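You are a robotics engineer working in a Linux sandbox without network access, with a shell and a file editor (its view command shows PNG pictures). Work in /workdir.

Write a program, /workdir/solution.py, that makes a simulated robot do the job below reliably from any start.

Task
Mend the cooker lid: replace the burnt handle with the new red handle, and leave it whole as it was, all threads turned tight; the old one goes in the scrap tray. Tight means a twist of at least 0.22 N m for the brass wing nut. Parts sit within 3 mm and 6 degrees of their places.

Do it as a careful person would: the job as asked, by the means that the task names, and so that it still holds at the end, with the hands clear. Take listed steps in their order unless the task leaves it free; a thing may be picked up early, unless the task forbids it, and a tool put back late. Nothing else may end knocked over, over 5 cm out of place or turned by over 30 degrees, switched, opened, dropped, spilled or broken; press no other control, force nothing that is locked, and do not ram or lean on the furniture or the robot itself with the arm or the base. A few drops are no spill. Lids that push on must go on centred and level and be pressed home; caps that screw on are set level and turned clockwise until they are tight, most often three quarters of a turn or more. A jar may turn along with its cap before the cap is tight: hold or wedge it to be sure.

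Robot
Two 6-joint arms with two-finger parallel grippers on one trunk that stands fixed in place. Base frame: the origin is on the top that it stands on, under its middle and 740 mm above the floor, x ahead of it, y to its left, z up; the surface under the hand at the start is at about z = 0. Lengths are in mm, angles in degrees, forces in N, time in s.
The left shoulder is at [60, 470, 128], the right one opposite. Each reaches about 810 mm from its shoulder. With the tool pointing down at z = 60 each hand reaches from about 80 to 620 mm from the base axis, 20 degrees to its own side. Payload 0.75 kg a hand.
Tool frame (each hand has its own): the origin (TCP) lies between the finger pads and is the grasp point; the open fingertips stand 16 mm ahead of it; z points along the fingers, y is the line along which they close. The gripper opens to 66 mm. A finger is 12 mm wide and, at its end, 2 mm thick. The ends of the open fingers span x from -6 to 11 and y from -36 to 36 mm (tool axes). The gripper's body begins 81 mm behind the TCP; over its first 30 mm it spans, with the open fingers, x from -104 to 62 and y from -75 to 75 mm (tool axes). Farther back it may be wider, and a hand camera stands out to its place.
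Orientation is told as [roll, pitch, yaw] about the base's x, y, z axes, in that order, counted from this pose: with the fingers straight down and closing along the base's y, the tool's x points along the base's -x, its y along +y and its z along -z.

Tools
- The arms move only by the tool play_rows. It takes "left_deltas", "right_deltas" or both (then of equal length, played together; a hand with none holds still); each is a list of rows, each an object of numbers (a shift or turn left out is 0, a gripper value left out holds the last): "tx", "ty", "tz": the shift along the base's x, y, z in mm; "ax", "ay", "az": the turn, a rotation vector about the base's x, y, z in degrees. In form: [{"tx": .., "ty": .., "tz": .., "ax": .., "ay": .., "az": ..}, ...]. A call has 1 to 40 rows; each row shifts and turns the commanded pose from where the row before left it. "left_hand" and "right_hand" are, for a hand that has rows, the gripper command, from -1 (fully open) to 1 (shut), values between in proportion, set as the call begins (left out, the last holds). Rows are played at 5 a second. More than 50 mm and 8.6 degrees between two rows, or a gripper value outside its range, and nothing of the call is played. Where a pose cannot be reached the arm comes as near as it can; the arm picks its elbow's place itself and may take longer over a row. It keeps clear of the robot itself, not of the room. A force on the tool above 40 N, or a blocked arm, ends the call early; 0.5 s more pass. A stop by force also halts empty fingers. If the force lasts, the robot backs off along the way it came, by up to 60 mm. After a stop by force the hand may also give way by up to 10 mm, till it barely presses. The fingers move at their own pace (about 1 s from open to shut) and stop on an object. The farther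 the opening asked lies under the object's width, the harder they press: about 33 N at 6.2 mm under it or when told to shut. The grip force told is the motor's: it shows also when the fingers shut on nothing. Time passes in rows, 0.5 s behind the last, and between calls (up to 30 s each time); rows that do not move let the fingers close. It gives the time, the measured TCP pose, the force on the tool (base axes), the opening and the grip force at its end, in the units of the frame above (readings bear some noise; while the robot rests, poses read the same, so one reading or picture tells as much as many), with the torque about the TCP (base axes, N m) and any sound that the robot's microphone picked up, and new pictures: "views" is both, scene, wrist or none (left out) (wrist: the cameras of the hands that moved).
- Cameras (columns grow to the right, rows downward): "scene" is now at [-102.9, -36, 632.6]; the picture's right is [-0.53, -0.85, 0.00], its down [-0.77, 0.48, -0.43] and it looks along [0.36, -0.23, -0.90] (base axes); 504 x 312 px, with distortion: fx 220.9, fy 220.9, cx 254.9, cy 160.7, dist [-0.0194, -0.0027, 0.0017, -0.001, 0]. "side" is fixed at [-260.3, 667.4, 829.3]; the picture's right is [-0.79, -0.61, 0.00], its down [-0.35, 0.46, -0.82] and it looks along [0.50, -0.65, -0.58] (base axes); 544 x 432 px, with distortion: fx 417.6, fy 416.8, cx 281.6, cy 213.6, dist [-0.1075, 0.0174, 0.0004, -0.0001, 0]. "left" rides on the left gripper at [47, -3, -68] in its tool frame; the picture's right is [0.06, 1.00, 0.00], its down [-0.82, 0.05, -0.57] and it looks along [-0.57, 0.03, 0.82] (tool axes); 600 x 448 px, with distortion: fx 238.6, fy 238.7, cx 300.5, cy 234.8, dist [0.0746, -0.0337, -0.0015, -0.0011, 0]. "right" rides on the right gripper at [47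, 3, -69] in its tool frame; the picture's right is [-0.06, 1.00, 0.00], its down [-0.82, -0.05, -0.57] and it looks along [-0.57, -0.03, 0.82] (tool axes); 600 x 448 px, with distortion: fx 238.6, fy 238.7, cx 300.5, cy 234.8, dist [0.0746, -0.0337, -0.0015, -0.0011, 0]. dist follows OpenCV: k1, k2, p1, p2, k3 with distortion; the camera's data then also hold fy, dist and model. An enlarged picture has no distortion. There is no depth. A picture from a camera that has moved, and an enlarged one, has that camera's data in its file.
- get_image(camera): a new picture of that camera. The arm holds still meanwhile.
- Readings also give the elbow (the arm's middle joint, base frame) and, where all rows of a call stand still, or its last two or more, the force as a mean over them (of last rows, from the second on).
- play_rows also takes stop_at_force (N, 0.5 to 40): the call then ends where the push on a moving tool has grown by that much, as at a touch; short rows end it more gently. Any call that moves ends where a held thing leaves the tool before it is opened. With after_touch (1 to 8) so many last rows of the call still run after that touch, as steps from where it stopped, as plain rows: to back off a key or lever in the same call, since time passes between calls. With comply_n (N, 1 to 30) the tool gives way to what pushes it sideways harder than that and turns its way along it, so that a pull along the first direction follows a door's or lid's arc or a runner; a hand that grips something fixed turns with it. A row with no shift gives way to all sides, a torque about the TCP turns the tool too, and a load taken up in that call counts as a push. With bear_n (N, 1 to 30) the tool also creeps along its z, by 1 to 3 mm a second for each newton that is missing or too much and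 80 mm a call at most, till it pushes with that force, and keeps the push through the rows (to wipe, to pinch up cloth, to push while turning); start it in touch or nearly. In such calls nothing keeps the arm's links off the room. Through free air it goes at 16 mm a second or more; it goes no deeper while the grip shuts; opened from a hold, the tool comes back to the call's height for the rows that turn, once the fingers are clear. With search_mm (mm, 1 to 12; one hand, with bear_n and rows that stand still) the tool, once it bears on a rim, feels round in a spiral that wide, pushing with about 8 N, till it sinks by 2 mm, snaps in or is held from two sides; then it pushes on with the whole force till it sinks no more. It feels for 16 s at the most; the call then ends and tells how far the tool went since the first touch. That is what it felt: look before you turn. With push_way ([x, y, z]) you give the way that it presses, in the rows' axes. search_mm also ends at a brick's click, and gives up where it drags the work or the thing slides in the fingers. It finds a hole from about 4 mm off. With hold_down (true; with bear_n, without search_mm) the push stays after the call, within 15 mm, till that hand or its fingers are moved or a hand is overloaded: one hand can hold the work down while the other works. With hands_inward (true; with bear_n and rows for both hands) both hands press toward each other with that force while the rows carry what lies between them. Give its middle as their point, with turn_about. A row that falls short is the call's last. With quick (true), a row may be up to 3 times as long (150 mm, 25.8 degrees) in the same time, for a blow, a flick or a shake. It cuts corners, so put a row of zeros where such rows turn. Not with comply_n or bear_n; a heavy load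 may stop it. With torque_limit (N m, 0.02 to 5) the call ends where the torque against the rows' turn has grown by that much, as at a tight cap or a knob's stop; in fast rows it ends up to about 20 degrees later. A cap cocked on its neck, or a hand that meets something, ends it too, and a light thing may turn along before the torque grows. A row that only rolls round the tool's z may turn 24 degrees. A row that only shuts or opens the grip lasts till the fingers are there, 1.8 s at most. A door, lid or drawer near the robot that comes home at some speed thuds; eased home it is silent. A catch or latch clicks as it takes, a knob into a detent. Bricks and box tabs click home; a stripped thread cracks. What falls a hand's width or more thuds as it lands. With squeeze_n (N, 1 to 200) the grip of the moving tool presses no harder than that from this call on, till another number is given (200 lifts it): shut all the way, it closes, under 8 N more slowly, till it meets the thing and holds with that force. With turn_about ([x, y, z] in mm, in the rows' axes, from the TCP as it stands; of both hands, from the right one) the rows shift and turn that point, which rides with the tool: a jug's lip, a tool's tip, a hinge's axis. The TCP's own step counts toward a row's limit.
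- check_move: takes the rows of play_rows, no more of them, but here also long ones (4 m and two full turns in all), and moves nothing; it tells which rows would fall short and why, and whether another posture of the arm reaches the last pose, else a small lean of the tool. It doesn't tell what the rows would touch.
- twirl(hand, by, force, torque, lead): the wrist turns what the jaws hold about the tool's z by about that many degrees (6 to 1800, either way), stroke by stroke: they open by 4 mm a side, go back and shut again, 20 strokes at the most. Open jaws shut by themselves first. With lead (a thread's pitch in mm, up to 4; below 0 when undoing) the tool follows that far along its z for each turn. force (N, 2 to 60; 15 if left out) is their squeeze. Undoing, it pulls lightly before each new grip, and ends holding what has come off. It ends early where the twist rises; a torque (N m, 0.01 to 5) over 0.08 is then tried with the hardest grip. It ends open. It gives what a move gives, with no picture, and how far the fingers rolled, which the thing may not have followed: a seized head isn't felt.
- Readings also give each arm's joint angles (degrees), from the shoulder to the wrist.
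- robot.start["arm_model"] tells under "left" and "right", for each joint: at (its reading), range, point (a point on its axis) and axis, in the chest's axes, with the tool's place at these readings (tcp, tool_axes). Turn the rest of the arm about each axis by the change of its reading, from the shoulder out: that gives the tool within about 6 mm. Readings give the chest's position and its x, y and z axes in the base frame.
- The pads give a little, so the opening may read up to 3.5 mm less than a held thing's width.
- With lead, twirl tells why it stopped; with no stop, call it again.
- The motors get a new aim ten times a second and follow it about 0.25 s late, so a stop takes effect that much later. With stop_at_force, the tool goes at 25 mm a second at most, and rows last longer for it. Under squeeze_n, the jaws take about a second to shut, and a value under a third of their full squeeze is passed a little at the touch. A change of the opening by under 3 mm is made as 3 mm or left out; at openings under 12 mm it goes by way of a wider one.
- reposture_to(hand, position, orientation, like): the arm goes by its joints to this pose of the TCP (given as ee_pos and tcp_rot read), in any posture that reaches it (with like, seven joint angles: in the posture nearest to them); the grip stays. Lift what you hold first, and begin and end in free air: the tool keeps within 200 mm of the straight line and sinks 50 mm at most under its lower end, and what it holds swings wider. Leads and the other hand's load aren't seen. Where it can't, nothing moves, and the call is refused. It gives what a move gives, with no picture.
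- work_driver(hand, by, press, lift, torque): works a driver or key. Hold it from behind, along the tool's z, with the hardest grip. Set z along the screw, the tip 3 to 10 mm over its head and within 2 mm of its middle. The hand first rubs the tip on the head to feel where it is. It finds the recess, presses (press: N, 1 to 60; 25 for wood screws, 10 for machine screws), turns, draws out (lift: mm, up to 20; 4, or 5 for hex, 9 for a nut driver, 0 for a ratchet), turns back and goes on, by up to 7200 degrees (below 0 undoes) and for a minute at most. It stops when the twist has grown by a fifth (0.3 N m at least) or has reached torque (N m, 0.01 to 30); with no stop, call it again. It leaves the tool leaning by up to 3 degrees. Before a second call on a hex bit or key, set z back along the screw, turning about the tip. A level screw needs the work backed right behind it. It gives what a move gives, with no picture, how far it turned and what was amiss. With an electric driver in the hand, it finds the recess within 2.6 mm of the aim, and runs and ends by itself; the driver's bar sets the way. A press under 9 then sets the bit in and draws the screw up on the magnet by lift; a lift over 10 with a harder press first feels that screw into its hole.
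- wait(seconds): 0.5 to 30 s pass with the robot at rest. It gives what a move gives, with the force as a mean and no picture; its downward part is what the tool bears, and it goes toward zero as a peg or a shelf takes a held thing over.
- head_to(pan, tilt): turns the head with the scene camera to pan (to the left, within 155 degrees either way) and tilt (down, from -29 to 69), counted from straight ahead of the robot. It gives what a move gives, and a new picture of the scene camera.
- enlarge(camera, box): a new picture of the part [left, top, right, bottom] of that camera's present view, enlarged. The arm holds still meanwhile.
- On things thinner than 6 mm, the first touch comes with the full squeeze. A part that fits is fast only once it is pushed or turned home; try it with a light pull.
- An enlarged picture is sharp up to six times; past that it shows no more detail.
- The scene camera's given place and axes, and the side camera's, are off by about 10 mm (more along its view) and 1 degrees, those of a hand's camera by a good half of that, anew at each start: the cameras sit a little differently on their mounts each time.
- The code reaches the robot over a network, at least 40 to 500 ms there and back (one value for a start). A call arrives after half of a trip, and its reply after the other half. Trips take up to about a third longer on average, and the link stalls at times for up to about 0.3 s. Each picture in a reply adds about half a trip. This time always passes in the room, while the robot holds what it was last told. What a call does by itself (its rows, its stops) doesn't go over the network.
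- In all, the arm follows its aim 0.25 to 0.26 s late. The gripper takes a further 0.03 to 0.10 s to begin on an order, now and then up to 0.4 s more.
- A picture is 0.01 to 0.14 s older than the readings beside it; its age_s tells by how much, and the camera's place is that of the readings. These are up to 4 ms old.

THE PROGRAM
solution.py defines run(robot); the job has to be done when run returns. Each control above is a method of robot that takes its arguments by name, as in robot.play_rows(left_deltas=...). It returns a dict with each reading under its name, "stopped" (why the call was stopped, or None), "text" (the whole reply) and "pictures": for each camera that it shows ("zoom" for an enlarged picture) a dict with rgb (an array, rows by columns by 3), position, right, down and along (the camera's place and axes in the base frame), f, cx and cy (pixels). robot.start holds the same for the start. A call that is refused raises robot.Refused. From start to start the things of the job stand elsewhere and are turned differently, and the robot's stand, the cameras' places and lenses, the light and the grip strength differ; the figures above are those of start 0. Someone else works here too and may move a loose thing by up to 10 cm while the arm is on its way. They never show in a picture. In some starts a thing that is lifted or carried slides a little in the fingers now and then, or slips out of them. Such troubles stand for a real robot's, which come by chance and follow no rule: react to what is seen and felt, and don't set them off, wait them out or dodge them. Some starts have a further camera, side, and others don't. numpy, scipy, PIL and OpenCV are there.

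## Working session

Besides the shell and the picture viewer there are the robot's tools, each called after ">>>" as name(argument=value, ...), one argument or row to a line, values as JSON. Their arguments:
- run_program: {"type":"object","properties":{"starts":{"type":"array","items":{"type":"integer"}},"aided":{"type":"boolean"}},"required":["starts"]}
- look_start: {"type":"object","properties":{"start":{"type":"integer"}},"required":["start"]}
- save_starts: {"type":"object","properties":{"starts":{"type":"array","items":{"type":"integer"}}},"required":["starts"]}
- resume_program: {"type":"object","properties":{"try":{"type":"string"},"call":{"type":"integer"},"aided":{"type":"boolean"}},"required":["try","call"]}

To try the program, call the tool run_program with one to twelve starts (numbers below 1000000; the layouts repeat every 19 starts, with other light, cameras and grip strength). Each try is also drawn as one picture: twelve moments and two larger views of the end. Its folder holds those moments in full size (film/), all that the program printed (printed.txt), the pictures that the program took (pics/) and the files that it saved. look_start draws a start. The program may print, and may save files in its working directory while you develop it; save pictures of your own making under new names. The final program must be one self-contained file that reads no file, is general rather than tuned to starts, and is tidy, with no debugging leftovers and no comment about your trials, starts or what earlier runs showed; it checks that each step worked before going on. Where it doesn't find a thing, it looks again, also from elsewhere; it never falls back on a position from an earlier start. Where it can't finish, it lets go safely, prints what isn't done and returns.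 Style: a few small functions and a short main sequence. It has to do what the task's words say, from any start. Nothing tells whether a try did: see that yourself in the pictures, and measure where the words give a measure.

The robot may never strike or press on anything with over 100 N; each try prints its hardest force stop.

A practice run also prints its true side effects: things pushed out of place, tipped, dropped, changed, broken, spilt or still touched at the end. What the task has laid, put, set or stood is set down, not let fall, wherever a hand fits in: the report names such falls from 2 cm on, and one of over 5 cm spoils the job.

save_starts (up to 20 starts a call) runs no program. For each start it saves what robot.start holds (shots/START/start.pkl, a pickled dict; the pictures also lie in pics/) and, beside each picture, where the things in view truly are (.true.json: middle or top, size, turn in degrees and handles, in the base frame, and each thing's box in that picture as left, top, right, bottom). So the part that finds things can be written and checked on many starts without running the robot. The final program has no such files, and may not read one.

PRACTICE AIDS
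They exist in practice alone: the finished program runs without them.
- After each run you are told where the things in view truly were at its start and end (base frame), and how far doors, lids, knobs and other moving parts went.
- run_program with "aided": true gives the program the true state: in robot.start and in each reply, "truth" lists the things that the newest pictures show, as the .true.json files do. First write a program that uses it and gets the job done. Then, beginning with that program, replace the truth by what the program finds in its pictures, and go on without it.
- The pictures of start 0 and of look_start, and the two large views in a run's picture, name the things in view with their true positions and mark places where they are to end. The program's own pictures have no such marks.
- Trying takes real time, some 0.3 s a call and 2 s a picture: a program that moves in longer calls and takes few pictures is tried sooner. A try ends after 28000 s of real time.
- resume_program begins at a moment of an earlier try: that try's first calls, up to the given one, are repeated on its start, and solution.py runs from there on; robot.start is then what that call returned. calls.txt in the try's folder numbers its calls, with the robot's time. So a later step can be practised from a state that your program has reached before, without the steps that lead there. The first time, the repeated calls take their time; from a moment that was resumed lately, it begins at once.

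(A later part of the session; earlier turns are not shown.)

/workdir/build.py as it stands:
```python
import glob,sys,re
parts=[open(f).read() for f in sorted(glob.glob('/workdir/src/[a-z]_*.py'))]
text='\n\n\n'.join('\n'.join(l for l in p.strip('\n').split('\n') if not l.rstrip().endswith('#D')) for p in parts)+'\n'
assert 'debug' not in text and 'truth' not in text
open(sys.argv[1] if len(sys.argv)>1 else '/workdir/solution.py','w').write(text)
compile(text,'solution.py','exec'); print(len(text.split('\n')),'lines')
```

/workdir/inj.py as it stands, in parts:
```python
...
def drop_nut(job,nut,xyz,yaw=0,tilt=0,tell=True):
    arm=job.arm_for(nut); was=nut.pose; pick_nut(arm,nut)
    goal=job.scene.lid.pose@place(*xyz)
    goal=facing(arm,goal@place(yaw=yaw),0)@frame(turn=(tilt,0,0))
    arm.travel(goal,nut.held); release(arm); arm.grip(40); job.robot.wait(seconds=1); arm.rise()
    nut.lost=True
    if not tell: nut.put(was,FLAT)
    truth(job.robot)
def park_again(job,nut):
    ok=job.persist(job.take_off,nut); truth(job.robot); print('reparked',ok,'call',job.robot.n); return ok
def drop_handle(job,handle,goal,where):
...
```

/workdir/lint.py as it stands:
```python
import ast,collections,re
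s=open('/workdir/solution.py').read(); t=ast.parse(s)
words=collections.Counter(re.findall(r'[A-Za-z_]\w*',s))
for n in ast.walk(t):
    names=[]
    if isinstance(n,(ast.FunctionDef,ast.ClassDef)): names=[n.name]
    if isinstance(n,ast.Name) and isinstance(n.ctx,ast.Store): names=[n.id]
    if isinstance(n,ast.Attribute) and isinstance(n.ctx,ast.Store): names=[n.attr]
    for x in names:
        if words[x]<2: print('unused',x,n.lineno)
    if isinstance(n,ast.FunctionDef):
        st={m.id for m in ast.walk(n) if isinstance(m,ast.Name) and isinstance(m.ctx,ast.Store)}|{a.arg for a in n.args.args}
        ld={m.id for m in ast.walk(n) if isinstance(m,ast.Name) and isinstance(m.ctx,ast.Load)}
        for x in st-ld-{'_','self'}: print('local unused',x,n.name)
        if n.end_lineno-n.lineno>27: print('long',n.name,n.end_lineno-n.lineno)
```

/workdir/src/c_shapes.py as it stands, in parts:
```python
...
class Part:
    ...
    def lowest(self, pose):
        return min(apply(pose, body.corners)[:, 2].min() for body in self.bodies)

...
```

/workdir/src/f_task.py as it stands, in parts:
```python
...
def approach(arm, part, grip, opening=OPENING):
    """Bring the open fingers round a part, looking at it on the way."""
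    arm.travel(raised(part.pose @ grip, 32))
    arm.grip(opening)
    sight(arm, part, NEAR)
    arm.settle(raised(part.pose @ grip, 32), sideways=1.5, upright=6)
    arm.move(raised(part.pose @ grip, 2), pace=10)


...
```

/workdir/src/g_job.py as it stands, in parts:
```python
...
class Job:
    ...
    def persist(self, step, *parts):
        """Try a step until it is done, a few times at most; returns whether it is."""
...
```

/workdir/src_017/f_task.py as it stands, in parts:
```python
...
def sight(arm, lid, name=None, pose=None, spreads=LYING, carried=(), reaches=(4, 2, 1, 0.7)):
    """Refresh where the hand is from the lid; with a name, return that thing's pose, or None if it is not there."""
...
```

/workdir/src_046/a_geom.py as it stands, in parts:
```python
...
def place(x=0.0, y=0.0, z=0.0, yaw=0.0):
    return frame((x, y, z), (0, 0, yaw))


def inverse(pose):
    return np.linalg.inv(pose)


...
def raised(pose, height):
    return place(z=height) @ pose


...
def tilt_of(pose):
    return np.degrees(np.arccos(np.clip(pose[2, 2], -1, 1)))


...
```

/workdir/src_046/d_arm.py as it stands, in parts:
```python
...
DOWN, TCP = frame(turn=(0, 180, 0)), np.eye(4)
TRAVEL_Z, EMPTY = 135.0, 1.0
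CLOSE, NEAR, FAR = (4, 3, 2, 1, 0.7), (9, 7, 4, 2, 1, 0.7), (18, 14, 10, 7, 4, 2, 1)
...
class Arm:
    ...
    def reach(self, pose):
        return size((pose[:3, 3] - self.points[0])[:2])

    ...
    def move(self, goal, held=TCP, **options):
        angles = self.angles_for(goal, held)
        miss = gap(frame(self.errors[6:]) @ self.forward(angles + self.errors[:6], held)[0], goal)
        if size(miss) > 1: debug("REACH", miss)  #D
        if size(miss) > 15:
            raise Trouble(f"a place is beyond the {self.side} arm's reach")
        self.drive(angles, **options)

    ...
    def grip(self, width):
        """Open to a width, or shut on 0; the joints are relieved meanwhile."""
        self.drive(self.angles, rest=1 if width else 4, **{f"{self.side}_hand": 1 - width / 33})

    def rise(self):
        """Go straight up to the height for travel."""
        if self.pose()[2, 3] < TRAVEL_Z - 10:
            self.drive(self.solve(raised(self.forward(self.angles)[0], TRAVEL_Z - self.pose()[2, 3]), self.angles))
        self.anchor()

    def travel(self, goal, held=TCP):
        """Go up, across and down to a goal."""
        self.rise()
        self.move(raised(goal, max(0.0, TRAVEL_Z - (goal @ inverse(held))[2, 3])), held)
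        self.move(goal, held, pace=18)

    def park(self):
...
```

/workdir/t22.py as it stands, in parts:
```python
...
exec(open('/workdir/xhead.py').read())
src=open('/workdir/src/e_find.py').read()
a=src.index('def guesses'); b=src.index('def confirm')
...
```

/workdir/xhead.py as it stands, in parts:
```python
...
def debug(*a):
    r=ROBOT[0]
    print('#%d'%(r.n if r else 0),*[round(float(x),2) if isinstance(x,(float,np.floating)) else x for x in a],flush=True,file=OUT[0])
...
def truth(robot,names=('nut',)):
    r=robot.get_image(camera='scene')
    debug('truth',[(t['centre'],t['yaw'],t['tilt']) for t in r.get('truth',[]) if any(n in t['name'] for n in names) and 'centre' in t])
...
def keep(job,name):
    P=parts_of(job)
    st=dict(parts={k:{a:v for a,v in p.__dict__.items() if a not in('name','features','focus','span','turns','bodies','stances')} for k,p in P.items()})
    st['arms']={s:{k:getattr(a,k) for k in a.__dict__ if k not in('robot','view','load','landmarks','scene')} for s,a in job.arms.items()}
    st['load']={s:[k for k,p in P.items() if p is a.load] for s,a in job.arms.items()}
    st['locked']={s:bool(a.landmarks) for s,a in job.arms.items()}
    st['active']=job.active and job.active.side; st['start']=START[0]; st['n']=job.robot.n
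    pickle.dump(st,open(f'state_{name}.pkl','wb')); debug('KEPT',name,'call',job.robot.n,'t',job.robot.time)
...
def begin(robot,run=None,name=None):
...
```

```bash
cd /workdir && cut -c1-230 runs/047_start40/dbg.txt | awk '!/locate/ || $5>0.3'
```

```text
#468 lock on hand moved [-0.98 -2.52 -2.79 -0.17  0.06  0.01] 18 (0, 0) [[77, 93], [18, 18], [3, 14], [3, 14], [0, 0], [14, 14]]
#474 view (-20, 0)
#475 locate scrap tray 0.81 True [ 351.06 -213.69   12.12] 120.38 0.63
#478 sight scrap tray 0 hand moved [ 0.43 -0.11  2.09] thing [-1.28 -1.46 -0.   -0.   -0.    0.1 ] [[156, 180], [48, 51], [0, 0], [0, 0], [0, 0], [14, 14], [13, 14]]
#484 view (-20, 0)
#487 locate burnt handle 0.56 True [266.36 -39.82  39.75] -82.92 89.89
#496 view (-120, 0)
#499 locate burnt handle 0.56 True [271.55 -58.38  32.19] -82.81 88.07
#504 locate burnt handle 0.63 True [270.02 -59.11  39.  ] -83.05 89.66
#510 view (-40, -120)
#512 locate burnt handle 0.49 True [269.23 -24.25  35.4 ] 101.06 68.48
#513 locate burnt handle 0.36 True [381.01   0.45   9.83] -174.98 7.61
#515 locate burnt handle 0.51 True [273.86 -43.09  49.02] 100.77 72.85
#523 view (-40, 120)
#524 locate burnt handle 0.61 True [273.38 -50.14  29.27] -81.66 87.69
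#526 locate burnt handle 0.66 True [287.71 -46.45   1.07] -78.05 19.4
#535 view (60, 0)
#538 locate burnt handle 0.4 True [270.09 -33.69  22.08] -81.16 86.45
#539 locate burnt handle 0.32 True [632.19 -43.76   5.36] 10.51 98.34
#541 locate burnt handle 0.32 True [616.84 -26.67  35.23] -99.02 23.7
#542 grip (75, 0) 0.0
#545 stopped stopped in row 8 (right hand): the force on the tool passed its limit at 46 N (the readings are from after the stop); the commanded pose is now the measured one
#545 TROUBLE the right arm was stopped (stopped in row 8 (right hand): the force on the tool passed its limit at 46 N (the readings are from after the stop); the commanded pose is now the measured one)
#546 truth [([104.0, -109.0, 8.0], 108.0, 0), ([270.0, 237.0, 24.0], 33.0, 0), ([429.0, 236.0, 24.0], -33.0, 0), ([271.0, -45.0, 39.0], -81.0, 89), ([342.0, -208.0, 15.0], 120.0, 0)]
#555 lock on hand moved [ 0.46 -0.06 -1.16  0.44 -0.14 -0.07] 18 (0, 0) [[72, 88], [18, 18], [6, 14], [3, 14], [0, 0], [14, 14]]
#561 view (-20, 0)
#562 locate scrap tray 0.8 True [ 352.12 -213.83   15.07] 120.38 1.44
#565 sight scrap tray 0 hand moved [-1.    0.65  2.69] thing [-2.01 -1.4  -0.   -0.   -0.    0.19] [[153, 182], [47, 53], [0, 0], [0, 0], [0, 0], [14, 14], [13, 14]]
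#571 view (-20, 0)
#574 locate burnt handle 0.61 True [271.43 -47.2   48.55] -82.33 91.18
#583 view (-120, 0)
#586 locate burnt handle 0.65 True [274.27 -51.16  42.68] -82.21 90.15
#591 locate burnt handle 0.65 True [278.02 -49.94  22.71] -81.96 85.77
#597 view (-40, -120)
#599 locate burnt handle 0.49 True [270.72  -8.11  23.12] 100.34 64.75
#600 locate burnt handle 0.32 True [421.64  -6.91   8.73] 177.96 59.3
#602 locate burnt handle 0.58 True [272.83 -16.03  34.11] 101.09 70.33
#610 view (-40, 120)
#611 locate burnt handle 0.65 True [274.09 -47.13  37.9 ] -81.74 90.58
#613 locate burnt handle 0.68 True [271.52 -52.45  43.47] -81.72 92.3
#622 view (60, 0)
#625 locate burnt handle 0.42 True [274.04  -8.03  11.62] -80.07 83.03
#628 locate burnt handle 0.44 True [611.46 -35.77  37.48] 91.97 26.42
#629 grip (75, 0) 0.0
#636 sight burnt handle 0 hand moved [ 1.86  1.39 -2.06] thing [ 2.76  5.66 -2.72 -2.24 -1.99  0.39] [[85, 153], [82, 95], [15, 18], [10, 14], [0, 0], [28, 28], [8, 11]]
#637 settled 1 [-0.14 -1.45 -0.31 -0.32 -0.33  0.31]
#641 sight burnt handle 0 hand moved [0.32 0.45 0.06] thing [-0.74 -1.84  0.26  4.3   4.17  0.29] [[110, 160], [56, 65], [0, 0], [0, 0], [0, 0], [27, 28], [0, 0]]
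#644 settled 3 [-0.4   0.38  0.31  0.32  0.12  0.04]
#645 gripped burnt handle 30.35 width 15.3 [ 0.4  -0.27 -0.01 -0.32 -0.12  0.16]
#649 in hand burnt handle 0 15.3 [-0.79 -0.25  0.16 -0.31  0.34  0.08] [[60, 77], [57, 69]]
#656 sight scrap tray 0 hand moved [-3.1  -1.25 -1.86] thing [-0.87 -0.51 -0.   -0.   -0.   -0.12] [[63, 64], [24, 25], [0, 0], [0, 0], [0, 0], [0, 0], [24, 24]]
#662 in hand burnt handle 0 15.2 [-0.13  0.01  0.08  0.08 -0.01  0.  ] [[58, 77], [55, 68]]
#664 bearings: hand moved [ 0.76  0.45  0.35  0.09 -0.05 -0.04] 4 (0, 0) [[14, 17], [0, 0], [0, 0], [0, 0], [14, 14], [0, 0]]
#666 sank 0.48 0.4
#667 sank 3.19 0.2
#668 sank 0.49 2.1
#669 sank 0.3 4.0
#670 sank 0.5 5.1
#674 sight burnt handle 0 hand moved [ 0.55 -0.52 -0.82] thing [ 0.24 -1.09 -2.42 -2.31  2.48  0.05] [[121, 161], [18, 23], [0, 0], [0, 0], [0, 0], [8, 20], [0, 0]]
#674 set down burnt handle [ 318.93 -144.94   18.73] -59.84 86.45
#675 in tray [95.45  9.71 31.4 ]
#676 truth [([346.0, -210.0, 20.0], -60.0, 90), ([342.0, -208.0, 15.0], 120.0, 0)]
#676 KEPT i2 call 676 t 997.4
#683 view (-20, 0)
#684 locate red handle 0.98 True [ 108.7  -115.64    7.99] 108.86 1.8
#684 grip (75, 5) 0.5
#691 sight red handle 0 hand moved [-0.04  1.76 -0.  ] thing [-0.93 -0.25  0.   -0.   -0.   -0.07] [[145, 145], [85, 96], [0, 0], [0, 0], [0, 0], [0, 0], [0, 0], [0, 0]]
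#693 settled 2 [ 0.12  0.94  1.11  0.69 -0.21  0.13]
#697 sight red handle 0 hand moved [-0.09  0.22  0.01] thing [ 0.04 -0.13  0.   -0.   -0.    0.01] [[141, 141], [84, 96], [0, 0], [0, 0], [0, 0], [0, 0], [0, 0], [0, 0]]
#699 settled 2 [ 0.35  0.04 -0.32  0.33 -0.23 -0.25]
#700 gripped red handle 0.0 width 29.2 [-0.35 -0.14  0.32 -0.33  0.23  0.25]
#704 in hand red handle 0 29.2 [-0.47 -0.53  0.59  0.05 -0.    0.02] [[80, 82], [55, 58], [48, 48], [37, 48]]
#714 in hand red handle 0 29.2 [ 0.05  0.06 -0.12  0.05  0.05 -0.02] [[76, 81], [48, 58], [48, 48], [43, 48]]
#716 bearings: hand moved [-0.71 -1.32  2.79 -0.03  0.03 -0.32] 4 (0, 0) [[44, 48], [6, 6], [0, 0], [0, 0], [14, 14], [14, 14]]
#721 settled 5 [-0.24 -0.28 -0.05  0.21 -0.07  0.04]
#723 bearings: hand moved [ 0.1   0.12  0.15 -0.05 -0.02  0.04] 4 (0, 0) [[45, 48], [4, 4], [0, 0], [0, 0], [14, 14], [13, 14]]
#725 settled 2 [ 0.31  0.13 -0.35  0.46 -0.24 -0.02]
#726 sank 2.19 1.4
#727 sank 2.89 0.9
#728 sank 4.47 -1.3
#731 in hand red handle 0 29.2 [-0.01 -0.02  0.   -0.09 -0.02 -0.03] [[78, 81], [50, 58], [48, 48], [43, 48]]
#731 holes [ 1.43 -0.86 17.62 61.41 -0.85 18.92]
#732 lowered [ 0.27  0.54 12.21 -0.35  0.04  0.01] 0.0
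#733 lowered [0.21 0.47 6.64 0.16 0.14 0.01] -1.0
#734 sank 2.69 -0.3
#735 sank 3.69 0.6
#736 sank 0.0 1.1
#737 sank 0.1 0.7
#738 sank 0.2 1.8
#739 sank -0.0 4.6
#743 sight red handle 0 hand moved [0.33 1.08 0.11] thing [ 0.27  1.15  0.2   0.08 -0.17  0.06] [[135, 141], [42, 96], [48, 80], [24, 36], [0, 0], [0, 0], [9, 14], [10, 14]]
#743 seated [ 0.01  0.35 -0.12 -0.07  0.07  0.08]
#745 truth [([350.0, -2.0, 58.0], -90.0, 0), ([346.0, -210.0, 20.0], -60.0, 90), ([342.0, -208.0, 15.0], 120.0, 0)]
```

```bash
cd /workdir && python3 - <<'EOF'
def sub(f,a,b):
    s=open('src/'+f).read(); assert s.count(a)==1,(f,a,s.count(a)); open('src/'+f,'w').write(s.replace(a,b))
sub('d_arm.py','''    def travel(self, goal, held=TCP):
        """Go up, across and down to a goal."""
        self.rise()
        self.move(raised(goal, max(0.0, TRAVEL_Z - (goal @ inverse(held))[2, 3])), held)
        self.move(goal, held, pace=18)
''','''    def hover(self, goal, held=TCP):
        """Go up and across, to stand over a goal."""
        self.rise()
        self.move(raised(goal, max(0.0, TRAVEL_Z - (goal @ inverse(held))[2, 3])), held)

    def travel(self, goal, held=TCP):
        self.hover(goal, held)
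        self.move(goal, held, pace=18)
''')
sub('f_task.py','''    arm.travel(raised(part.pose @ grip, 32))
    arm.grip(opening)
''','''    if not part.sure:
        arm.hover(part.pose @ grip)
        sight(arm, part, NEAR)
    arm.travel(raised(part.pose @ grip, 32))
    arm.grip(opening)
''')
EOF
cat > solution.py <<'EOF'
exec(open('/workdir/xhead.py').read()); exec(open('/workdir/inj.py').read())
ATTEMPTS=4
def run(robot):
    job=begin(robot,'046_start40','i1'); s=job.scene; seat=raised(s.lid.pose,SEAT_Z)
    print('scrap',job.persist(job.scrap,s.old),job.robot.n); truth(job.robot,('burnt','tray')); keep(job,'i2')
    arm=job.active
    where=place(230,-330,90,-150)
    drop_handle(job,s.new,seat,where); keep(job,'j0')
    print('fit',job.persist(job.fit,s.new),job.robot.n); truth(job.robot,('handle','tray')); keep(job,'j1')
    for k,(xyz,yaw,tilt) in enumerate((((-150,20,50),30,0),((-160,-60,45),70,60))):
        debug('INJECT nut',xyz)
        drop_nut(job,s.nuts[0],xyz,yaw,tilt); keep(job,'n%d'%k)
        if not park_again(job,s.nuts[0]): break
EOF
```

```text
(no output)
```

>>> resume_program(
  try="046_start40",
  call=461,
  aided=true,
)

```text
start 40: the program ran to its end; ended at 1534 s after 677 calls; force stops 0; side effects: none; picture: runs/048_start40/film.png
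truly, at the start (base frame, mm): red handle middle [104.0, -109.0, 8.0], turned 108.0 degrees; brass wing nut middle [350.0, 75.0, 76.0], turned -90.0 degrees; brass wing nut middle [350.0, 15.0, 76.0], turned -90.0 degrees; burnt handle middle [350.0, -2.0, 58.0], turned -90.0 degrees; scrap top [342.0, -208.0, 4.0], turned 120.0 degrees; scrap tray middle [342.0, -208.0, 15.0], turned 120.0 degrees; leaflet middle [632.0, 61.0, 133.0], turned -96.0 degrees
truly, at the end (base frame, mm): red handle middle [349.0, -2.0, 58.0], turned -90.0 degrees; brass wing nut middle [271.0, 237.0, 24.0], turned 33.0 degrees; brass wing nut middle [432.0, 233.0, 24.0], turned -33.0 degrees; burnt handle middle [346.0, -214.0, 20.0], turned -60.0 degrees; scrap top [342.0, -208.0, 4.0], turned 120.0 degrees; scrap tray middle [342.0, -208.0, 15.0], turned 120.0 degrees; leaflet middle [632.0, 61.0, 133.0], turned -96.0 degrees
scrap True 588
fit True 717
Trouble: something is in the way of the left hand.
Trouble: something is in the way of the left hand.
Trouble: something is in the way of the left hand.
reparked True call 1043
reparked True call 1138
```

```bash
cd /workdir && cut -c1-230 runs/048_start40/dbg.txt | awk '!/locate/ || $5>0.5' | awk -F'[# ]' '($2>=540 && $2<=562) || $2>=718' | grep -v "sank\|settled\|lock on"
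```

```text
#542 grip (75, 0) 0.0
#547 sight burnt handle 0 hand moved [ 1.22  0.55 -0.88] thing [ 4.5   5.93 -2.86 -1.88 -0.5   0.74] [[85, 157], [84, 104], [18, 18], [10, 14], [0, 0], [28, 28], [14, 14]]
#554 sight burnt handle 0 hand moved [ 0.54  0.98 -0.23] thing [ 0.29  1.85 -4.43 -0.59 -0.75 -0.07] [[78, 146], [81, 93], [17, 18], [5, 5], [0, 0], [28, 28], [13, 14]]
#558 sight burnt handle 0 hand moved [-0.01  0.51  0.37] thing [-0.68  0.74  0.06  0.65  2.69 -0.92] [[90, 144], [59, 65], [0, 0], [0, 0], [0, 0], [28, 28], [0, 0]]
#560 gripped burnt handle 28.78 width 15.5 [-0.13  0.08  0.21  0.08 -0.13  0.26]
#718 truth [([349.0, -2.0, 58.0], -90.0, 180), ([346.0, -214.0, 20.0], -60.0, 90), ([342.0, -208.0, 15.0], 120.0, 0)]
#718 KEPT j1 call 718 t 1046.5
#718 INJECT nut (-150, 20, 50)
#721 room 4.3
#728 sight inner wing nut 0 hand moved [-0.78 -0.18  0.31] thing [ 0.26  0.37  0.    0.   -0.    0.01] [[112, 151], [12, 21], [12, 18], [17, 18], [0, 0], [0, 0], [0, 0]]
#732 sight inner wing nut 0 hand moved [ 0.27  0.53 -0.18] thing [-0.02  0.09  0.   -0.   -0.    0.05] [[101, 146], [8, 18], [1, 4], [17, 17], [0, 0], [0, 0], [0, 0]]
#736 gripped inner wing nut 14.1 width 12.7 [-0.27  0.21  0.06  0.59  0.17 -0.04]
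#740 in hand inner wing nut 0 12.7 [-0.07  0.46  0.35 -0.44 -0.07 -0.44] [[53, 56], [29, 56]]
#750 truth [([403.0, 277.0, 6.0], -61.0, 113), ([429.0, 236.0, 24.0], -33.0, 0)]
#750 KEPT n0 call 750 t 1090.1
#756 view (-20, 0)
#757 locate inner wing nut 0.18 True [451.66 232.47  -1.19] -169.45 108.86
#758 locate inner wing nut 0.82 True [408.67 275.04   0.8 ] 118.95 112.6
#763 sight inner wing nut 0 hand moved [-1.4  -0.97  2.86] thing [-2.79 -1.36 -0.    0.    0.    0.6 ] [[118, 162], [29, 33], [0, 0], [0, 0], [14, 14], [0, 0], [0, 0]]
#770 sight inner wing nut 0 hand moved [ 0.33  1.08 -0.82] thing [ 0.28 -0.57  0.    0.   -0.   -0.44] [[123, 158], [12, 12], [0, 0], [0, 0], [0, 0], [0, 0], [0, 0]]
#775 sight inner wing nut 0 hand moved [ 0.52 -0.03 -0.2 ] thing [ 0.25 -0.4   0.    0.   -0.    0.02] [[122, 162], [10, 10], [0, 0], [0, 0], [0, 0], [0, 0], [0, 0]]
#775 TROUBLE something is in the way of the left hand
#776 truth [([349.0, -2.0, 58.0], -90.0, 180), ([403.0, 277.0, 6.0], -61.0, 113), ([430.0, 235.0, 24.0], -33.0, 0), ([346.0, -214.0, 20.0], -60.0, 90), ([342.0, -208.0, 15.0], 120.0, 0)]
#791 view (-20, 0)
#792 locate inner wing nut 0.09 True [453.33 226.26  -8.4 ] -146.97 110.38
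#793 locate inner wing nut 0.48 True [408.94 272.45  -6.75] 117.95 110.85
#794 locate inner wing nut 0.08 True [429.13 237.13  48.21] 153.36 103.27
#795 locate inner wing nut 0.54 True [408.99 272.43  -7.24] 117.6 109.85
#796 locate inner wing nut -0.01 True [353.7   19.09  54.77] 30.0 0.0
#802 view (-120, 0)
#803 locate inner wing nut 0.18 True [459.22 222.04  -3.57] 153.92 108.45
#804 locate inner wing nut 0.8 True [407.03 274.13   3.16] 118.8 112.23
#809 sight inner wing nut 0 hand moved [-0.85 -0.24  3.27] thing [-1.4  -1.02 -0.    0.    0.    0.25] [[127, 162], [32, 33], [0, 0], [0, 0], [9, 14], [0, 0], [0, 0]]
#816 sight inner wing nut 0 hand moved [ 0.35  1.54 -1.51] thing [ 0.1   0.06  0.   -0.    0.   -0.18] [[121, 154], [13, 13], [0, 0], [0, 0], [0, 0], [0, 0], [0, 0]]
#821 sight inner wing nut 0 hand moved [ 0.09 -0.38 -0.13] thing [-0.11 -0.29  0.    0.   -0.    0.43] [[119, 162], [10, 10], [0, 0], [0, 0], [0, 0], [0, 0], [0, 0]]
#821 TROUBLE something is in the way of the left hand
#822 truth [([349.0, -2.0, 58.0], -90.0, 180), ([403.0, 277.0, 6.0], -61.0, 113), ([431.0, 234.0, 24.0], -33.0, 0), ([346.0, -214.0, 20.0], -60.0, 90), ([342.0, -208.0, 15.0], 120.0, 0)]
#837 view (-20, 0)
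#838 locate inner wing nut 0.09 True [451.01 216.06  -8.71] -58.82 108.92
#839 locate inner wing nut 0.48 True [409.   272.46  -8.46] 118.41 109.36
#840 locate inner wing nut 0.09 True [422.78 249.17  63.03] -142.57 104.19
#841 locate inner wing nut 0.6 True [408.51 272.7   -6.  ] 117.84 111.26
#847 view (-120, 0)
#848 locate inner wing nut 0.17 True [452.13 225.41   5.1 ] 156.14 110.17
#849 locate inner wing nut 0.8 True [407.1  273.85   1.42] -61.35 112.71
#854 sight inner wing nut 0 hand moved [-0.23 -0.2   3.31] thing [-1.39 -0.86 -0.    0.    0.    0.41] [[123, 162], [35, 35], [0, 0], [0, 0], [8, 14], [0, 0], [0, 0]]
#861 sight inner wing nut 0 hand moved [ 0.7   0.87 -1.52] thing [ 0.2   0.1   0.    0.    0.   -0.22] [[125, 154], [13, 13], [0, 0], [0, 0], [0, 0], [0, 0], [0, 0]]
#866 sight inner wing nut 0 hand moved [ 0.11 -0.19  0.04] thing [-0.13 -0.37  0.    0.   -0.    0.35] [[128, 164], [9, 10], [0, 0], [0, 0], [0, 0], [0, 0], [0, 0]]
#866 TROUBLE something is in the way of the left hand
#867 truth [([349.0, -2.0, 58.0], -90.0, 180), ([403.0, 277.0, 6.0], -61.0, 113), ([432.0, 233.0, 24.0], -33.0, 0), ([346.0, -214.0, 20.0], -60.0, 90), ([342.0, -208.0, 15.0], 120.0, 0)]
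#882 view (-20, 0)
#883 locate inner wing nut 0.12 True [449.02 221.19  -3.4 ] -156.41 0.11
#884 locate inner wing nut 0.49 True [408.28 273.2   -7.02] 118.23 110.48
#885 locate inner wing nut 0.1 True [429.44 238.17  50.12] 165.97 117.28
#886 locate inner wing nut 0.51 True [408.07 273.3   -7.51] 118.14 109.83
#892 view (-120, 0)
#893 locate inner wing nut 0.11 True [454.01 223.6    3.16] 155.91 115.83
#894 locate inner wing nut 0.78 True [407.19 273.41   0.57] -61.39 112.96
#899 sight inner wing nut 0 hand moved [-0.84  0.06  4.07] thing [-2.02  0.51 -0.    0.   -0.    0.54] [[121, 162], [29, 34], [0, 0], [0, 0], [14, 14], [0, 0], [0, 0]]
#906 sight inner wing nut 0 hand moved [ 0.82  0.44 -2.22] thing [ 0.33 -0.7   0.    0.    0.    0.11] [[121, 154], [11, 11], [0, 0], [0, 0], [0, 0], [0, 0], [0, 0]]
#910 sight inner wing nut 0 hand moved [ 0.24 -0.06 -0.37] thing [ 0.07 -0.26  0.    0.   -0.    0.05] [[123, 162], [6, 7], [0, 0], [0, 0], [0, 0], [0, 0], [0, 0]]
#919 gripped inner wing nut 9.7 width 34.5 [ 0.75  0.36 -0.21 -1.7   1.45 -0.18]
#923 in hand inner wing nut 0 34.5 [ 0.36 -0.11 -0.06  0.02 -3.22 -0.37] [[62, 72], [46, 72]]
#930 in hand inner wing nut 0 34.5 [ 0.33 -0.05 -0.45 -0.03 -0.08  0.1 ] [[66, 73], [53, 73]]
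#932 bearings: hand moved [0. 0. 0. 0. 0. 0.] 4 (0, 0) [[0, 0], [0, 0], [0, 0], [0, 0], [0, 0], [0, 0]]
#943 sight inner wing nut 0 hand moved [-0.    0.22  0.06] thing [ 0.02 -0.55 -0.3   1.61 -0.96 -0.27] [[123, 156], [0, 0], [0, 0], [0, 0], [0, 0], [0, 0], [0, 0]]
#943 set down inner wing nut [360.43 533.63   8.26] 9.74 114.21
#952 sight inner wing nut 0 hand moved [-0.01  0.5   0.72] thing [ 0.91  0.27 -0.   -0.   -0.   -0.08] [[134, 166], [0, 0], [0, 0], [0, 0], [0, 0], [0, 0], [0, 0]]
#956 sight inner wing nut 0 hand moved [ 0.18  0.16 -0.22] thing [ 0.26 -0.22  0.   -0.    0.   -0.01] [[132, 170], [0, 0], [0, 0], [0, 0], [0, 0], [0, 0], [0, 0]]
#959 gripped inner wing nut 9.7 width 34.5 [ 0.14  0.39 -0.5  -0.48 -0.29 -0.23]
#963 in hand inner wing nut 0 34.5 [ 0.06  0.3   0.73 -0.11 -0.86 -0.15] [[70, 74], [39, 74]]
#970 in hand inner wing nut 0 34.5 [-0.02  0.05  0.4  -0.61 -0.09 -0.42] [[71, 74], [43, 74]]
#972 bearings: hand moved [-0.87 -1.24  0.36 -0.31  0.3  -0.2 ] 4 (0, 0) [[15, 43], [0, 0], [1, 14], [0, 14], [0, 0], [5, 14]]
#988 view (-20, 0)
#989 locate inner wing nut 0.64 True [358.5  533.75  10.32] 4.97 0.54
#995 view (-120, 0)
#996 locate inner wing nut 0.73 True [359.11 534.9    7.54] 4.73 0.51
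#996 room 193.23
#1001 sight inner wing nut 0 hand moved [-0.12  0.22 -0.56] thing [-1.99 -2.2  -0.    0.   -0.    0.03] [[137, 164], [0, 0], [0, 0], [0, 0], [0, 0], [0, 0], [0, 0]]
#1008 sight inner wing nut 0 hand moved [-0.04  0.03  1.03] thing [ 0.64 -0.69 -0.    0.   -0.    0.08] [[120, 156], [0, 0], [0, 0], [0, 0], [0, 0], [0, 0], [0, 0]]
#1014 sight inner wing nut 0 hand moved [-0.24 -0.09 -0.03] thing [ 0.44 -0.15 -0.    0.   -0.    0.12] [[96, 148], [0, 0], [0, 0], [0, 0], [0, 0], [0, 0], [0, 0]]
#1017 gripped inner wing nut -0.0 width 12.7 [ 0.81 -0.05 -0.4  -0.15  0.05 -0.07]
#1021 in hand inner wing nut 0 12.7 [-0.51 -0.07  0.54 -0.5   0.14  0.08] [[51, 56], [27, 56]]
#1028 in hand inner wing nut 0 12.7 [-0.12 -0.01  0.29 -0.09 -0.23 -0.14] [[55, 56], [31, 56]]
#1030 bearings: hand moved [ 1.06 -1.15 -0.98  0.16  0.06 -0.26] 4 (0, 0) [[4, 11], [12, 18], [14, 14], [0, 0], [0, 0], [0, 0]]
#1041 sight inner wing nut 0 hand moved [-0.21  0.06  0.26] thing [-0.01 -0.28  1.07 -1.15 -0.68 -0.03] [[99, 146], [12, 20], [0, 0], [19, 20], [0, 0], [0, 0], [0, 0]]
#1041 set down inner wing nut [272.49 231.42  14.72] 34.15 0.52
#1043 truth [([269.0, 236.0, 24.0], 34.0, 0), ([432.0, 233.0, 24.0], -33.0, 0)]
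#1043 INJECT nut (-160, -60, 45)
#1043 room 4.3
#1051 sight inner wing nut 0 hand moved [ 0.02  0.09 -0.66] thing [ 0.15  0.3   0.    0.   -0.   -0.05] [[114, 154], [13, 22], [12, 18], [20, 20], [0, 0], [0, 0], [0, 0]]
#1055 sight inner wing nut 0 hand moved [0.22 0.41 0.35] thing [-0.   -0.    0.    0.   -0.   -0.04] [[108, 148], [11, 20], [2, 5], [19, 19], [0, 0], [0, 0], [0, 0]]
#1057 gripped inner wing nut 14.1 width 12.7 [-0.1  -0.81 -0.18 -0.36  0.4  -0.08]
#1061 in hand inner wing nut 0 12.7 [-0.31 -0.45  0.25  0.04 -0.01  0.14] [[55, 56], [32, 56]]
#1071 truth [([290.0, 233.0, 24.0], -15.0, 0), ([432.0, 233.0, 24.0], -33.0, 0)]
#1071 KEPT n1 call 1071 t 1461.8
#1077 view (-20, 0)
#1078 locate inner wing nut 0.15 True [459.5  227.44  -0.65] -172.15 0.24
#1079 locate inner wing nut 0.63 True [297.56 228.51  17.49] 165.52 1.73
#1080 locate inner wing nut -0.01 True [385.17  37.53   9.78] 0.0 0.0
#1081 locate inner wing nut 0.08 True [437.29 231.75  -4.81] 169.79 113.06
#1082 locate inner wing nut 0.24 True [410.73 236.82  61.89] -177.64 0.07
#1083 locate inner wing nut 0.68 True [294.86 230.42  25.86] -15.01 0.25
#1084 locate inner wing nut -0.01 True [358.17  76.53  54.77] 0.0 0.0
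#1085 locate inner wing nut -0.01 True [359.67 -29.97  54.77] 100.0 0.0
#1091 view (-120, 0)
#1092 locate inner wing nut 0.34 True [457.36 225.4    5.36] -175.58 14.22
#1093 locate inner wing nut 0.93 True [295.8  230.41  23.12] 165.24 0.09
#1093 room 4.3
#1098 sight inner wing nut 0 hand moved [-0.5  -1.21 -0.82] thing [-1.54 -2.15  0.    0.   -0.   -0.47] [[131, 162], [75, 77], [14, 14], [11, 12], [14, 14], [0, 0], [0, 0]]
#1105 sight inner wing nut 0 hand moved [0.34 0.28 0.09] thing [-0.17  0.23  0.    0.   -0.    0.35] [[118, 156], [40, 42], [4, 6], [9, 14], [2, 14], [0, 0], [0, 0]]
#1110 sight inner wing nut 0 hand moved [ 0.35  0.23 -0.1 ] thing [ 0.01  0.03 -0.    0.   -0.    0.11] [[106, 148], [34, 39], [0, 0], [9, 12], [0, 14], [0, 0], [0, 0]]
#1112 gripped inner wing nut 14.1 width 12.7 [0.07 0.22 0.2  0.04 0.21 0.04]
#1116 in hand inner wing nut 0 12.7 [ 0.12  0.24  0.32 -0.06 -0.66 -0.16] [[41, 56], [26, 56]]
#1116 in hand inner wing nut 22 12.7 [-0.15  0.02  0.88 -0.16 -0.68 21.79] [[42, 56], [29, 56]]
#1123 in hand inner wing nut 0 12.7 [-0.1   0.01  0.21 -0.01 -0.1   0.32] [[52, 55], [29, 55]]
#1125 bearings: hand moved [-0.34  0.29  0.52  0.09  0.05 -0.06] 4 (0, 0) [[9, 11], [12, 18], [14, 14], [0, 0], [0, 0], [0, 0]]
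#1136 sight inner wing nut 0 hand moved [ 0.5   0.19 -0.17] thing [ 0.14 -0.12  0.63 -1.88 -1.46 -0.29] [[106, 144], [15, 18], [0, 0], [12, 14], [0, 0], [0, 0], [0, 0]]
#1136 set down inner wing nut [275.1  232.64  14.12] 33.5 0.68
#1138 truth [([271.0, 237.0, 24.0], 33.0, 0), ([432.0, 233.0, 24.0], -33.0, 0)]
```

```bash
cd /workdir && python3 build.py && python3 lint.py; awk 'length>120' solution.py; cp -r src src_049; cp solution.py final_049.py; diff final_043.py solution.py
```

```text
1325 lines
unused run 1310
304a305
>     What a search finds is not `sure` before a close look; until then, searches begin at the `last` sure place.
312c313,314
<         self.pose, self.held, self.leeway, self.lost = None, None, FLAT, True
---
>         self.pose, self.held, self.leeway = None, None, FLAT
>         self.lost, self.sure, self.last = True, True, None
325c327,328
<     lies = [place(yaw=yaw) @ frame(turn=(0, pitch, 0)) for pitch in (0, 8, -8, 25, -25) for yaw in (0, 180)]
---
>     """A handle; it is looked for lying flat and at these other rolls."""
> 
327a331,340
>     def __init__(self, name, features, focus, span, *rolls):
>         super().__init__(name, features, focus, span)
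>         self.stances = [frame(turn=(roll, 0, 0)) for roll in (0, *rolls)]
>         self.lies = [place(shift, yaw=yaw) @ frame(turn=(0, pitch, 0)) @ stance for stance, shift, pitch, yaw
>                      in product(self.stances, (0, 22, -22), (0, 8, -8, 25, -25), (0, 180))]
> 
>     def footing(self):
>         """The frame in the handle's own axes that stands on the ground, whether it lies flat or on its side."""
>         return frame((0, -14.9, 8), (-90, 0, 0)) if tilt_of(self.pose) > 50 else place()
> 
351c364
<         self.old = Handle("burnt handle", [OLD_BAR], (50, 0, 8), 180)
---
>         self.old = Handle("burnt handle", [OLD_BAR], (50, 0, 8), 180, 90)
521c534,538
<         self.drive(self.angles_for(goal, held), **options)
---
>         angles = self.angles_for(goal, held)
>         miss = gap(frame(self.errors[6:]) @ self.forward(angles + self.errors[:6], held)[0], goal)
>         if size(miss) > 15:
>             raise Trouble(f"a place is beyond the {self.side} arm's reach")
>         self.drive(angles, **options)
580,581c597,598
<     def travel(self, goal, held=TCP):
<         """Go up, across and down to a goal."""
---
>     def hover(self, goal, held=TCP):
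>         """Go up and across, to stand over a goal."""
584c601,604
<         self.move(goal, held)
---
> 
>     def travel(self, goal, held=TCP):
>         self.hover(goal, held)
>         self.move(goal, held, pace=18)
684,685c704,705
< def confirm(picture, part, guess, hiding=()):
<     """How well a part fits the picture near a guess, and its pose; lying flat is held to be likelier."""
---
> def confirm(picture, part, guess, hiding=(), trusted=lambda pose: True):
>     """How much of a part's whole outline is found near a guess, and its pose; lying flat is held to be likelier."""
700c720,721
<         return np.mean([share(row) for row in hits]) - tilt / 150, pose(step)
---
>         whole = [max(len(feature.rim(inverse(at)[:3, 3])[0]), 1) for _, feature, at, _ in views(step)]
>         return trusted(pose(step)) * (np.mean(hits[:, 0] / whole) - tilt / 150), pose(step)
726a748,755
> def refresh(arm, pictures, reaches=CLOSE, shift=(0, 0), good=0.55):
>     """Correct where the hand is from the landmarks in these pictures; returns whether enough of them are found."""
>     numbers, spread, hits = arm.look(pictures, lambda _: [], reaches=reaches, shift=shift)
>     if share(hits) > good:
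>         arm.believe(numbers, spread)
>     return share(hits) > good
> 
> 
729c758
<     lid = arm.scene.lid
---
>     lid, shifts = arm.scene.lid, sorted(product((0, -22, 22, -44, 44), repeat=2), key=size)
734,737c763,764
<         for shift in sorted(product((0, -22, 22, -44, 44), repeat=2), key=size):
<             numbers, spread, hits = arm.look(pictures, lambda _: [], reaches=FAR, shift=shift)
<             if share(hits) > 0.65:
<                 return arm.believe(numbers, spread)
---
>         if any(refresh(arm, pictures, FAR, shift, 0.65) for shift in shifts):
>             return
742c769
<     """Refresh where the hand is from the landmarks, with a close look at these spots."""
---
>     """Make sure of where the hand is over the lid, with a close look at these spots."""
744,746c771,772
<     numbers, spread, hits = arm.look(pictures, lambda _: [])
<     if share(hits) > 0.5:
<         arm.believe(numbers, spread)
---
>     if not any(refresh(arm, pictures, reaches) for reaches in (CLOSE, NEAR, FAR)):
>         raise Trouble(f"the {arm.side} hand's camera has lost the lid")
749,766c775
< def locate(arm, part):
<     """Find a loose part with the hand's camera, from several places round where it was last seen."""
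<     last = part.middle() * (1, 1, 0)
<     around = place(*last, arm.bearing(last))
<     twins = [other.middle() for other in arm.scene.others(part) if other.features == part.features]
<     for offset in ((-20, 0), (-120, 0), (-40, -120), (-40, 120), (60, 0)):
<         overlook(arm, apply(around, (*offset, 0)), 200, 0)
<         view = arm.shoot()
<         for base in (0.0, 45.0):
<             for guess in guesses(view, part.features[0], base, last, 260):
<                 close_up = arm.shoot(part.middle(guess), 3.6 * part.features[0].half[0])
<                 merit, pose = confirm(close_up, part, guess, arm.fingers())
<                 if merit > 0.55 and all(size(part.middle(pose) - twin) > 25 for twin in twins):
<                     return arm.scene.rest(part, pose)
<     raise Trouble(f"the {arm.side} hand's camera does not find the {part.name}")
< 
< 
< def best_of(attempt, choices):
---
> def best_of(attempt, choices, good=0.6):
771c780
<         if results[-1][0] > 0.6:
---
>         if results[-1][0] > good:
773c782,816
<     return max(results, key=lambda result: result[0])
---
>     return max(results, key=lambda result: result[0], default=(0, None))
> 
> 
> def plausible(arm, part, pose):
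>     """Whether a fit is to be trusted: not seen end on, near the table, outside the lid, no twin and within reach."""
>     middle = part.middle(pose)
>     ray = middle - arm.pose(arm.eye)[:3, 3]
>     twins = [other.middle() for other in arm.scene.others(part) if other.features == part.features]
>     return all((abs(ray @ pose[:3, 0]) < 0.9 * size(ray),
>                 -15 < part.lowest(pose) < 85,
>                 DOME.distance(apply(inverse(arm.scene.lid.pose), middle)) > -8,
>                 all(size(middle - twin) > 25 for twin in twins),
>                 arm.reach(frame(middle)) < 720))
> 
> 
> def locate(arm, part):
>     """Find a loose part with the hand's camera, from several places round where it was last sure to be."""
>     if part.sure:
>         part.last, part.sure = part.middle() * (1, 1, 0), False
>     around, feature = place(*part.last, arm.bearing(part.last)), part.features[0]
> 
>     def weigh(guess):
>         picture = arm.shoot(part.middle(guess), 3.6 * feature.half[0])
>         return confirm(picture, part, guess, arm.fingers(), lambda pose: plausible(arm, part, pose))
> 
>     def attempt(offset):
>         overlook(arm, apply(around, (*offset, 0)), 200, 0)
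>         view = arm.shoot()
>         found = [guess for base in (0.0, 45.0) for guess in guesses(view, feature, base, part.last, 260)]
>         return best_of(weigh, found, 0.7)
> 
>     merit, pose = best_of(attempt, ((-20, 0), (-120, 0), (-40, -120), (-40, 120), (60, 0)), 0.7)
>     if merit < 0.55:
>         raise Trouble(f"the {arm.side} hand's camera does not find the {part.name}")
>     arm.scene.rest(part, pose)
790c833
<     part.pose = pose
---
>     part.pose, part.sure = pose, True
822a866,868
>     if not part.sure:
>         arm.hover(part.pose @ grip)
>         sight(arm, part, NEAR)
855c901
<     bearings(arm)
---
>     refresh(arm, [arm.shoot()])
886d931
<         part.lost = True
896c941
< HUB, WING, WING_TIPS, BAR_WIDTH = (10, 16), (EMPTY, 6), (30, 38), (20, 35)
---
> HUB, WING, WING_TIPS, BAR_WIDTH = (10, 16), (EMPTY, 6), (30, 38), (11, 35)
1080c1125
< def handle_grip(along, lean):
---
> def handle_grip(handle, along, lean):
1082c1127
<     return frame((along, 0, 2), (0, lean, 0)) @ place(-8.4, 0, 16, 180) @ DOWN
---
>     return handle.footing() @ frame((along, 0, 2), (0, lean, 0)) @ place(-8.4, 0, 16, 180) @ DOWN
1089c1134
<         total += max(0, 4 - arm.scene.finger_room(handle, handle_grip(*choice), OPENING))
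---
>         total += max(0, 4 - arm.scene.finger_room(handle, handle_grip(handle, *choice), OPENING))
1091c1136
<             tool = pose @ handle_grip(*choice)
---
>             tool = pose @ handle_grip(handle, *choice)
1097c1142
<     return handle_grip(*choice)
---
>     return handle_grip(handle, *choice)
1102,1103d1146
<     if handle.lost:
<         locate(arm, handle)
1149,1150c1192,1193
< def bed_in(arm, tray):
<     """The pose for a handle in the middle of the tray, with its far end toward the arm."""
---
> def bed_in(arm, tray, handle):
>     """The pose for a handle, lying as it does, in the middle of the tray, with its far end toward the arm."""
1152c1195
<     return max(ways, key=arm.reach)
---
>     return max(ways, key=arm.reach) @ inverse(handle.footing())
1214,1215c1257,1260
<         pick_handle(arm, handle, bed_in(arm, tray))
<         arm.travel(raised(bed_in(arm, tray), 110), handle.held)
---
>         if handle.lost:
>             locate(arm, handle)
>         pick_handle(arm, handle, bed_in(arm, tray, handle))
>         arm.travel(raised(bed_in(arm, tray, handle), 110), handle.held)
1217c1262
<         set_down(arm, bed_in(arm, tray))
---
>         set_down(arm, bed_in(arm, tray, handle))
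1219c1264
<         if np.any(abs(ends).max(0) > (120, 50, 32)):
---
>         if np.any(abs(ends).max(0) > (120, 50, 39)):
1223a1269,1270
>         if handle.lost:
>             locate(arm, handle)
1237,1238c1284,1285
<     def clear(self):
<         """Empty the working hand and lift it; it will find its bearings afresh."""
---
>     def clear(self, *parts):
>         """Empty the working hand and lift it; it will find its bearings afresh, and these parts if they are loose."""
1241a1289,1290
>         for part in parts:
>             part.lost |= part.leeway in (FLAT, FREE)
1253c1302
<                     self.clear()
---
>                     self.clear(*parts)
```

```bash
cd /workdir && python3 - <<'EOF'
def sub(f,a,b):
    s=open('src/'+f).read(); assert s.count(a)==1,(f,a,s.count(a)); open('src/'+f,'w').write(s.replace(a,b))
sub('e_find.py','''    """Whether a fit is to be trusted: not seen end on, near the table, outside the lid, no twin and within reach."""''','''    """Whether to trust a fit: not seen end on, about at rest, outside the lid, no twin and within reach."""''')
sub('e_find.py','''                -15 < part.lowest(pose) < 85,
''','''                -15 < part.lowest(pose) < 85,
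                any(tilt_of(pose @ inverse(stance)) < 48 for stance in part.stances),
''')
EOF
python3 build.py && python3 lint.py; awk 'length>120' solution.py; rm -r src_049; cp -r src src_049; cp solution.py final_049.py
```

```text
1326 lines
unused run 1311
```

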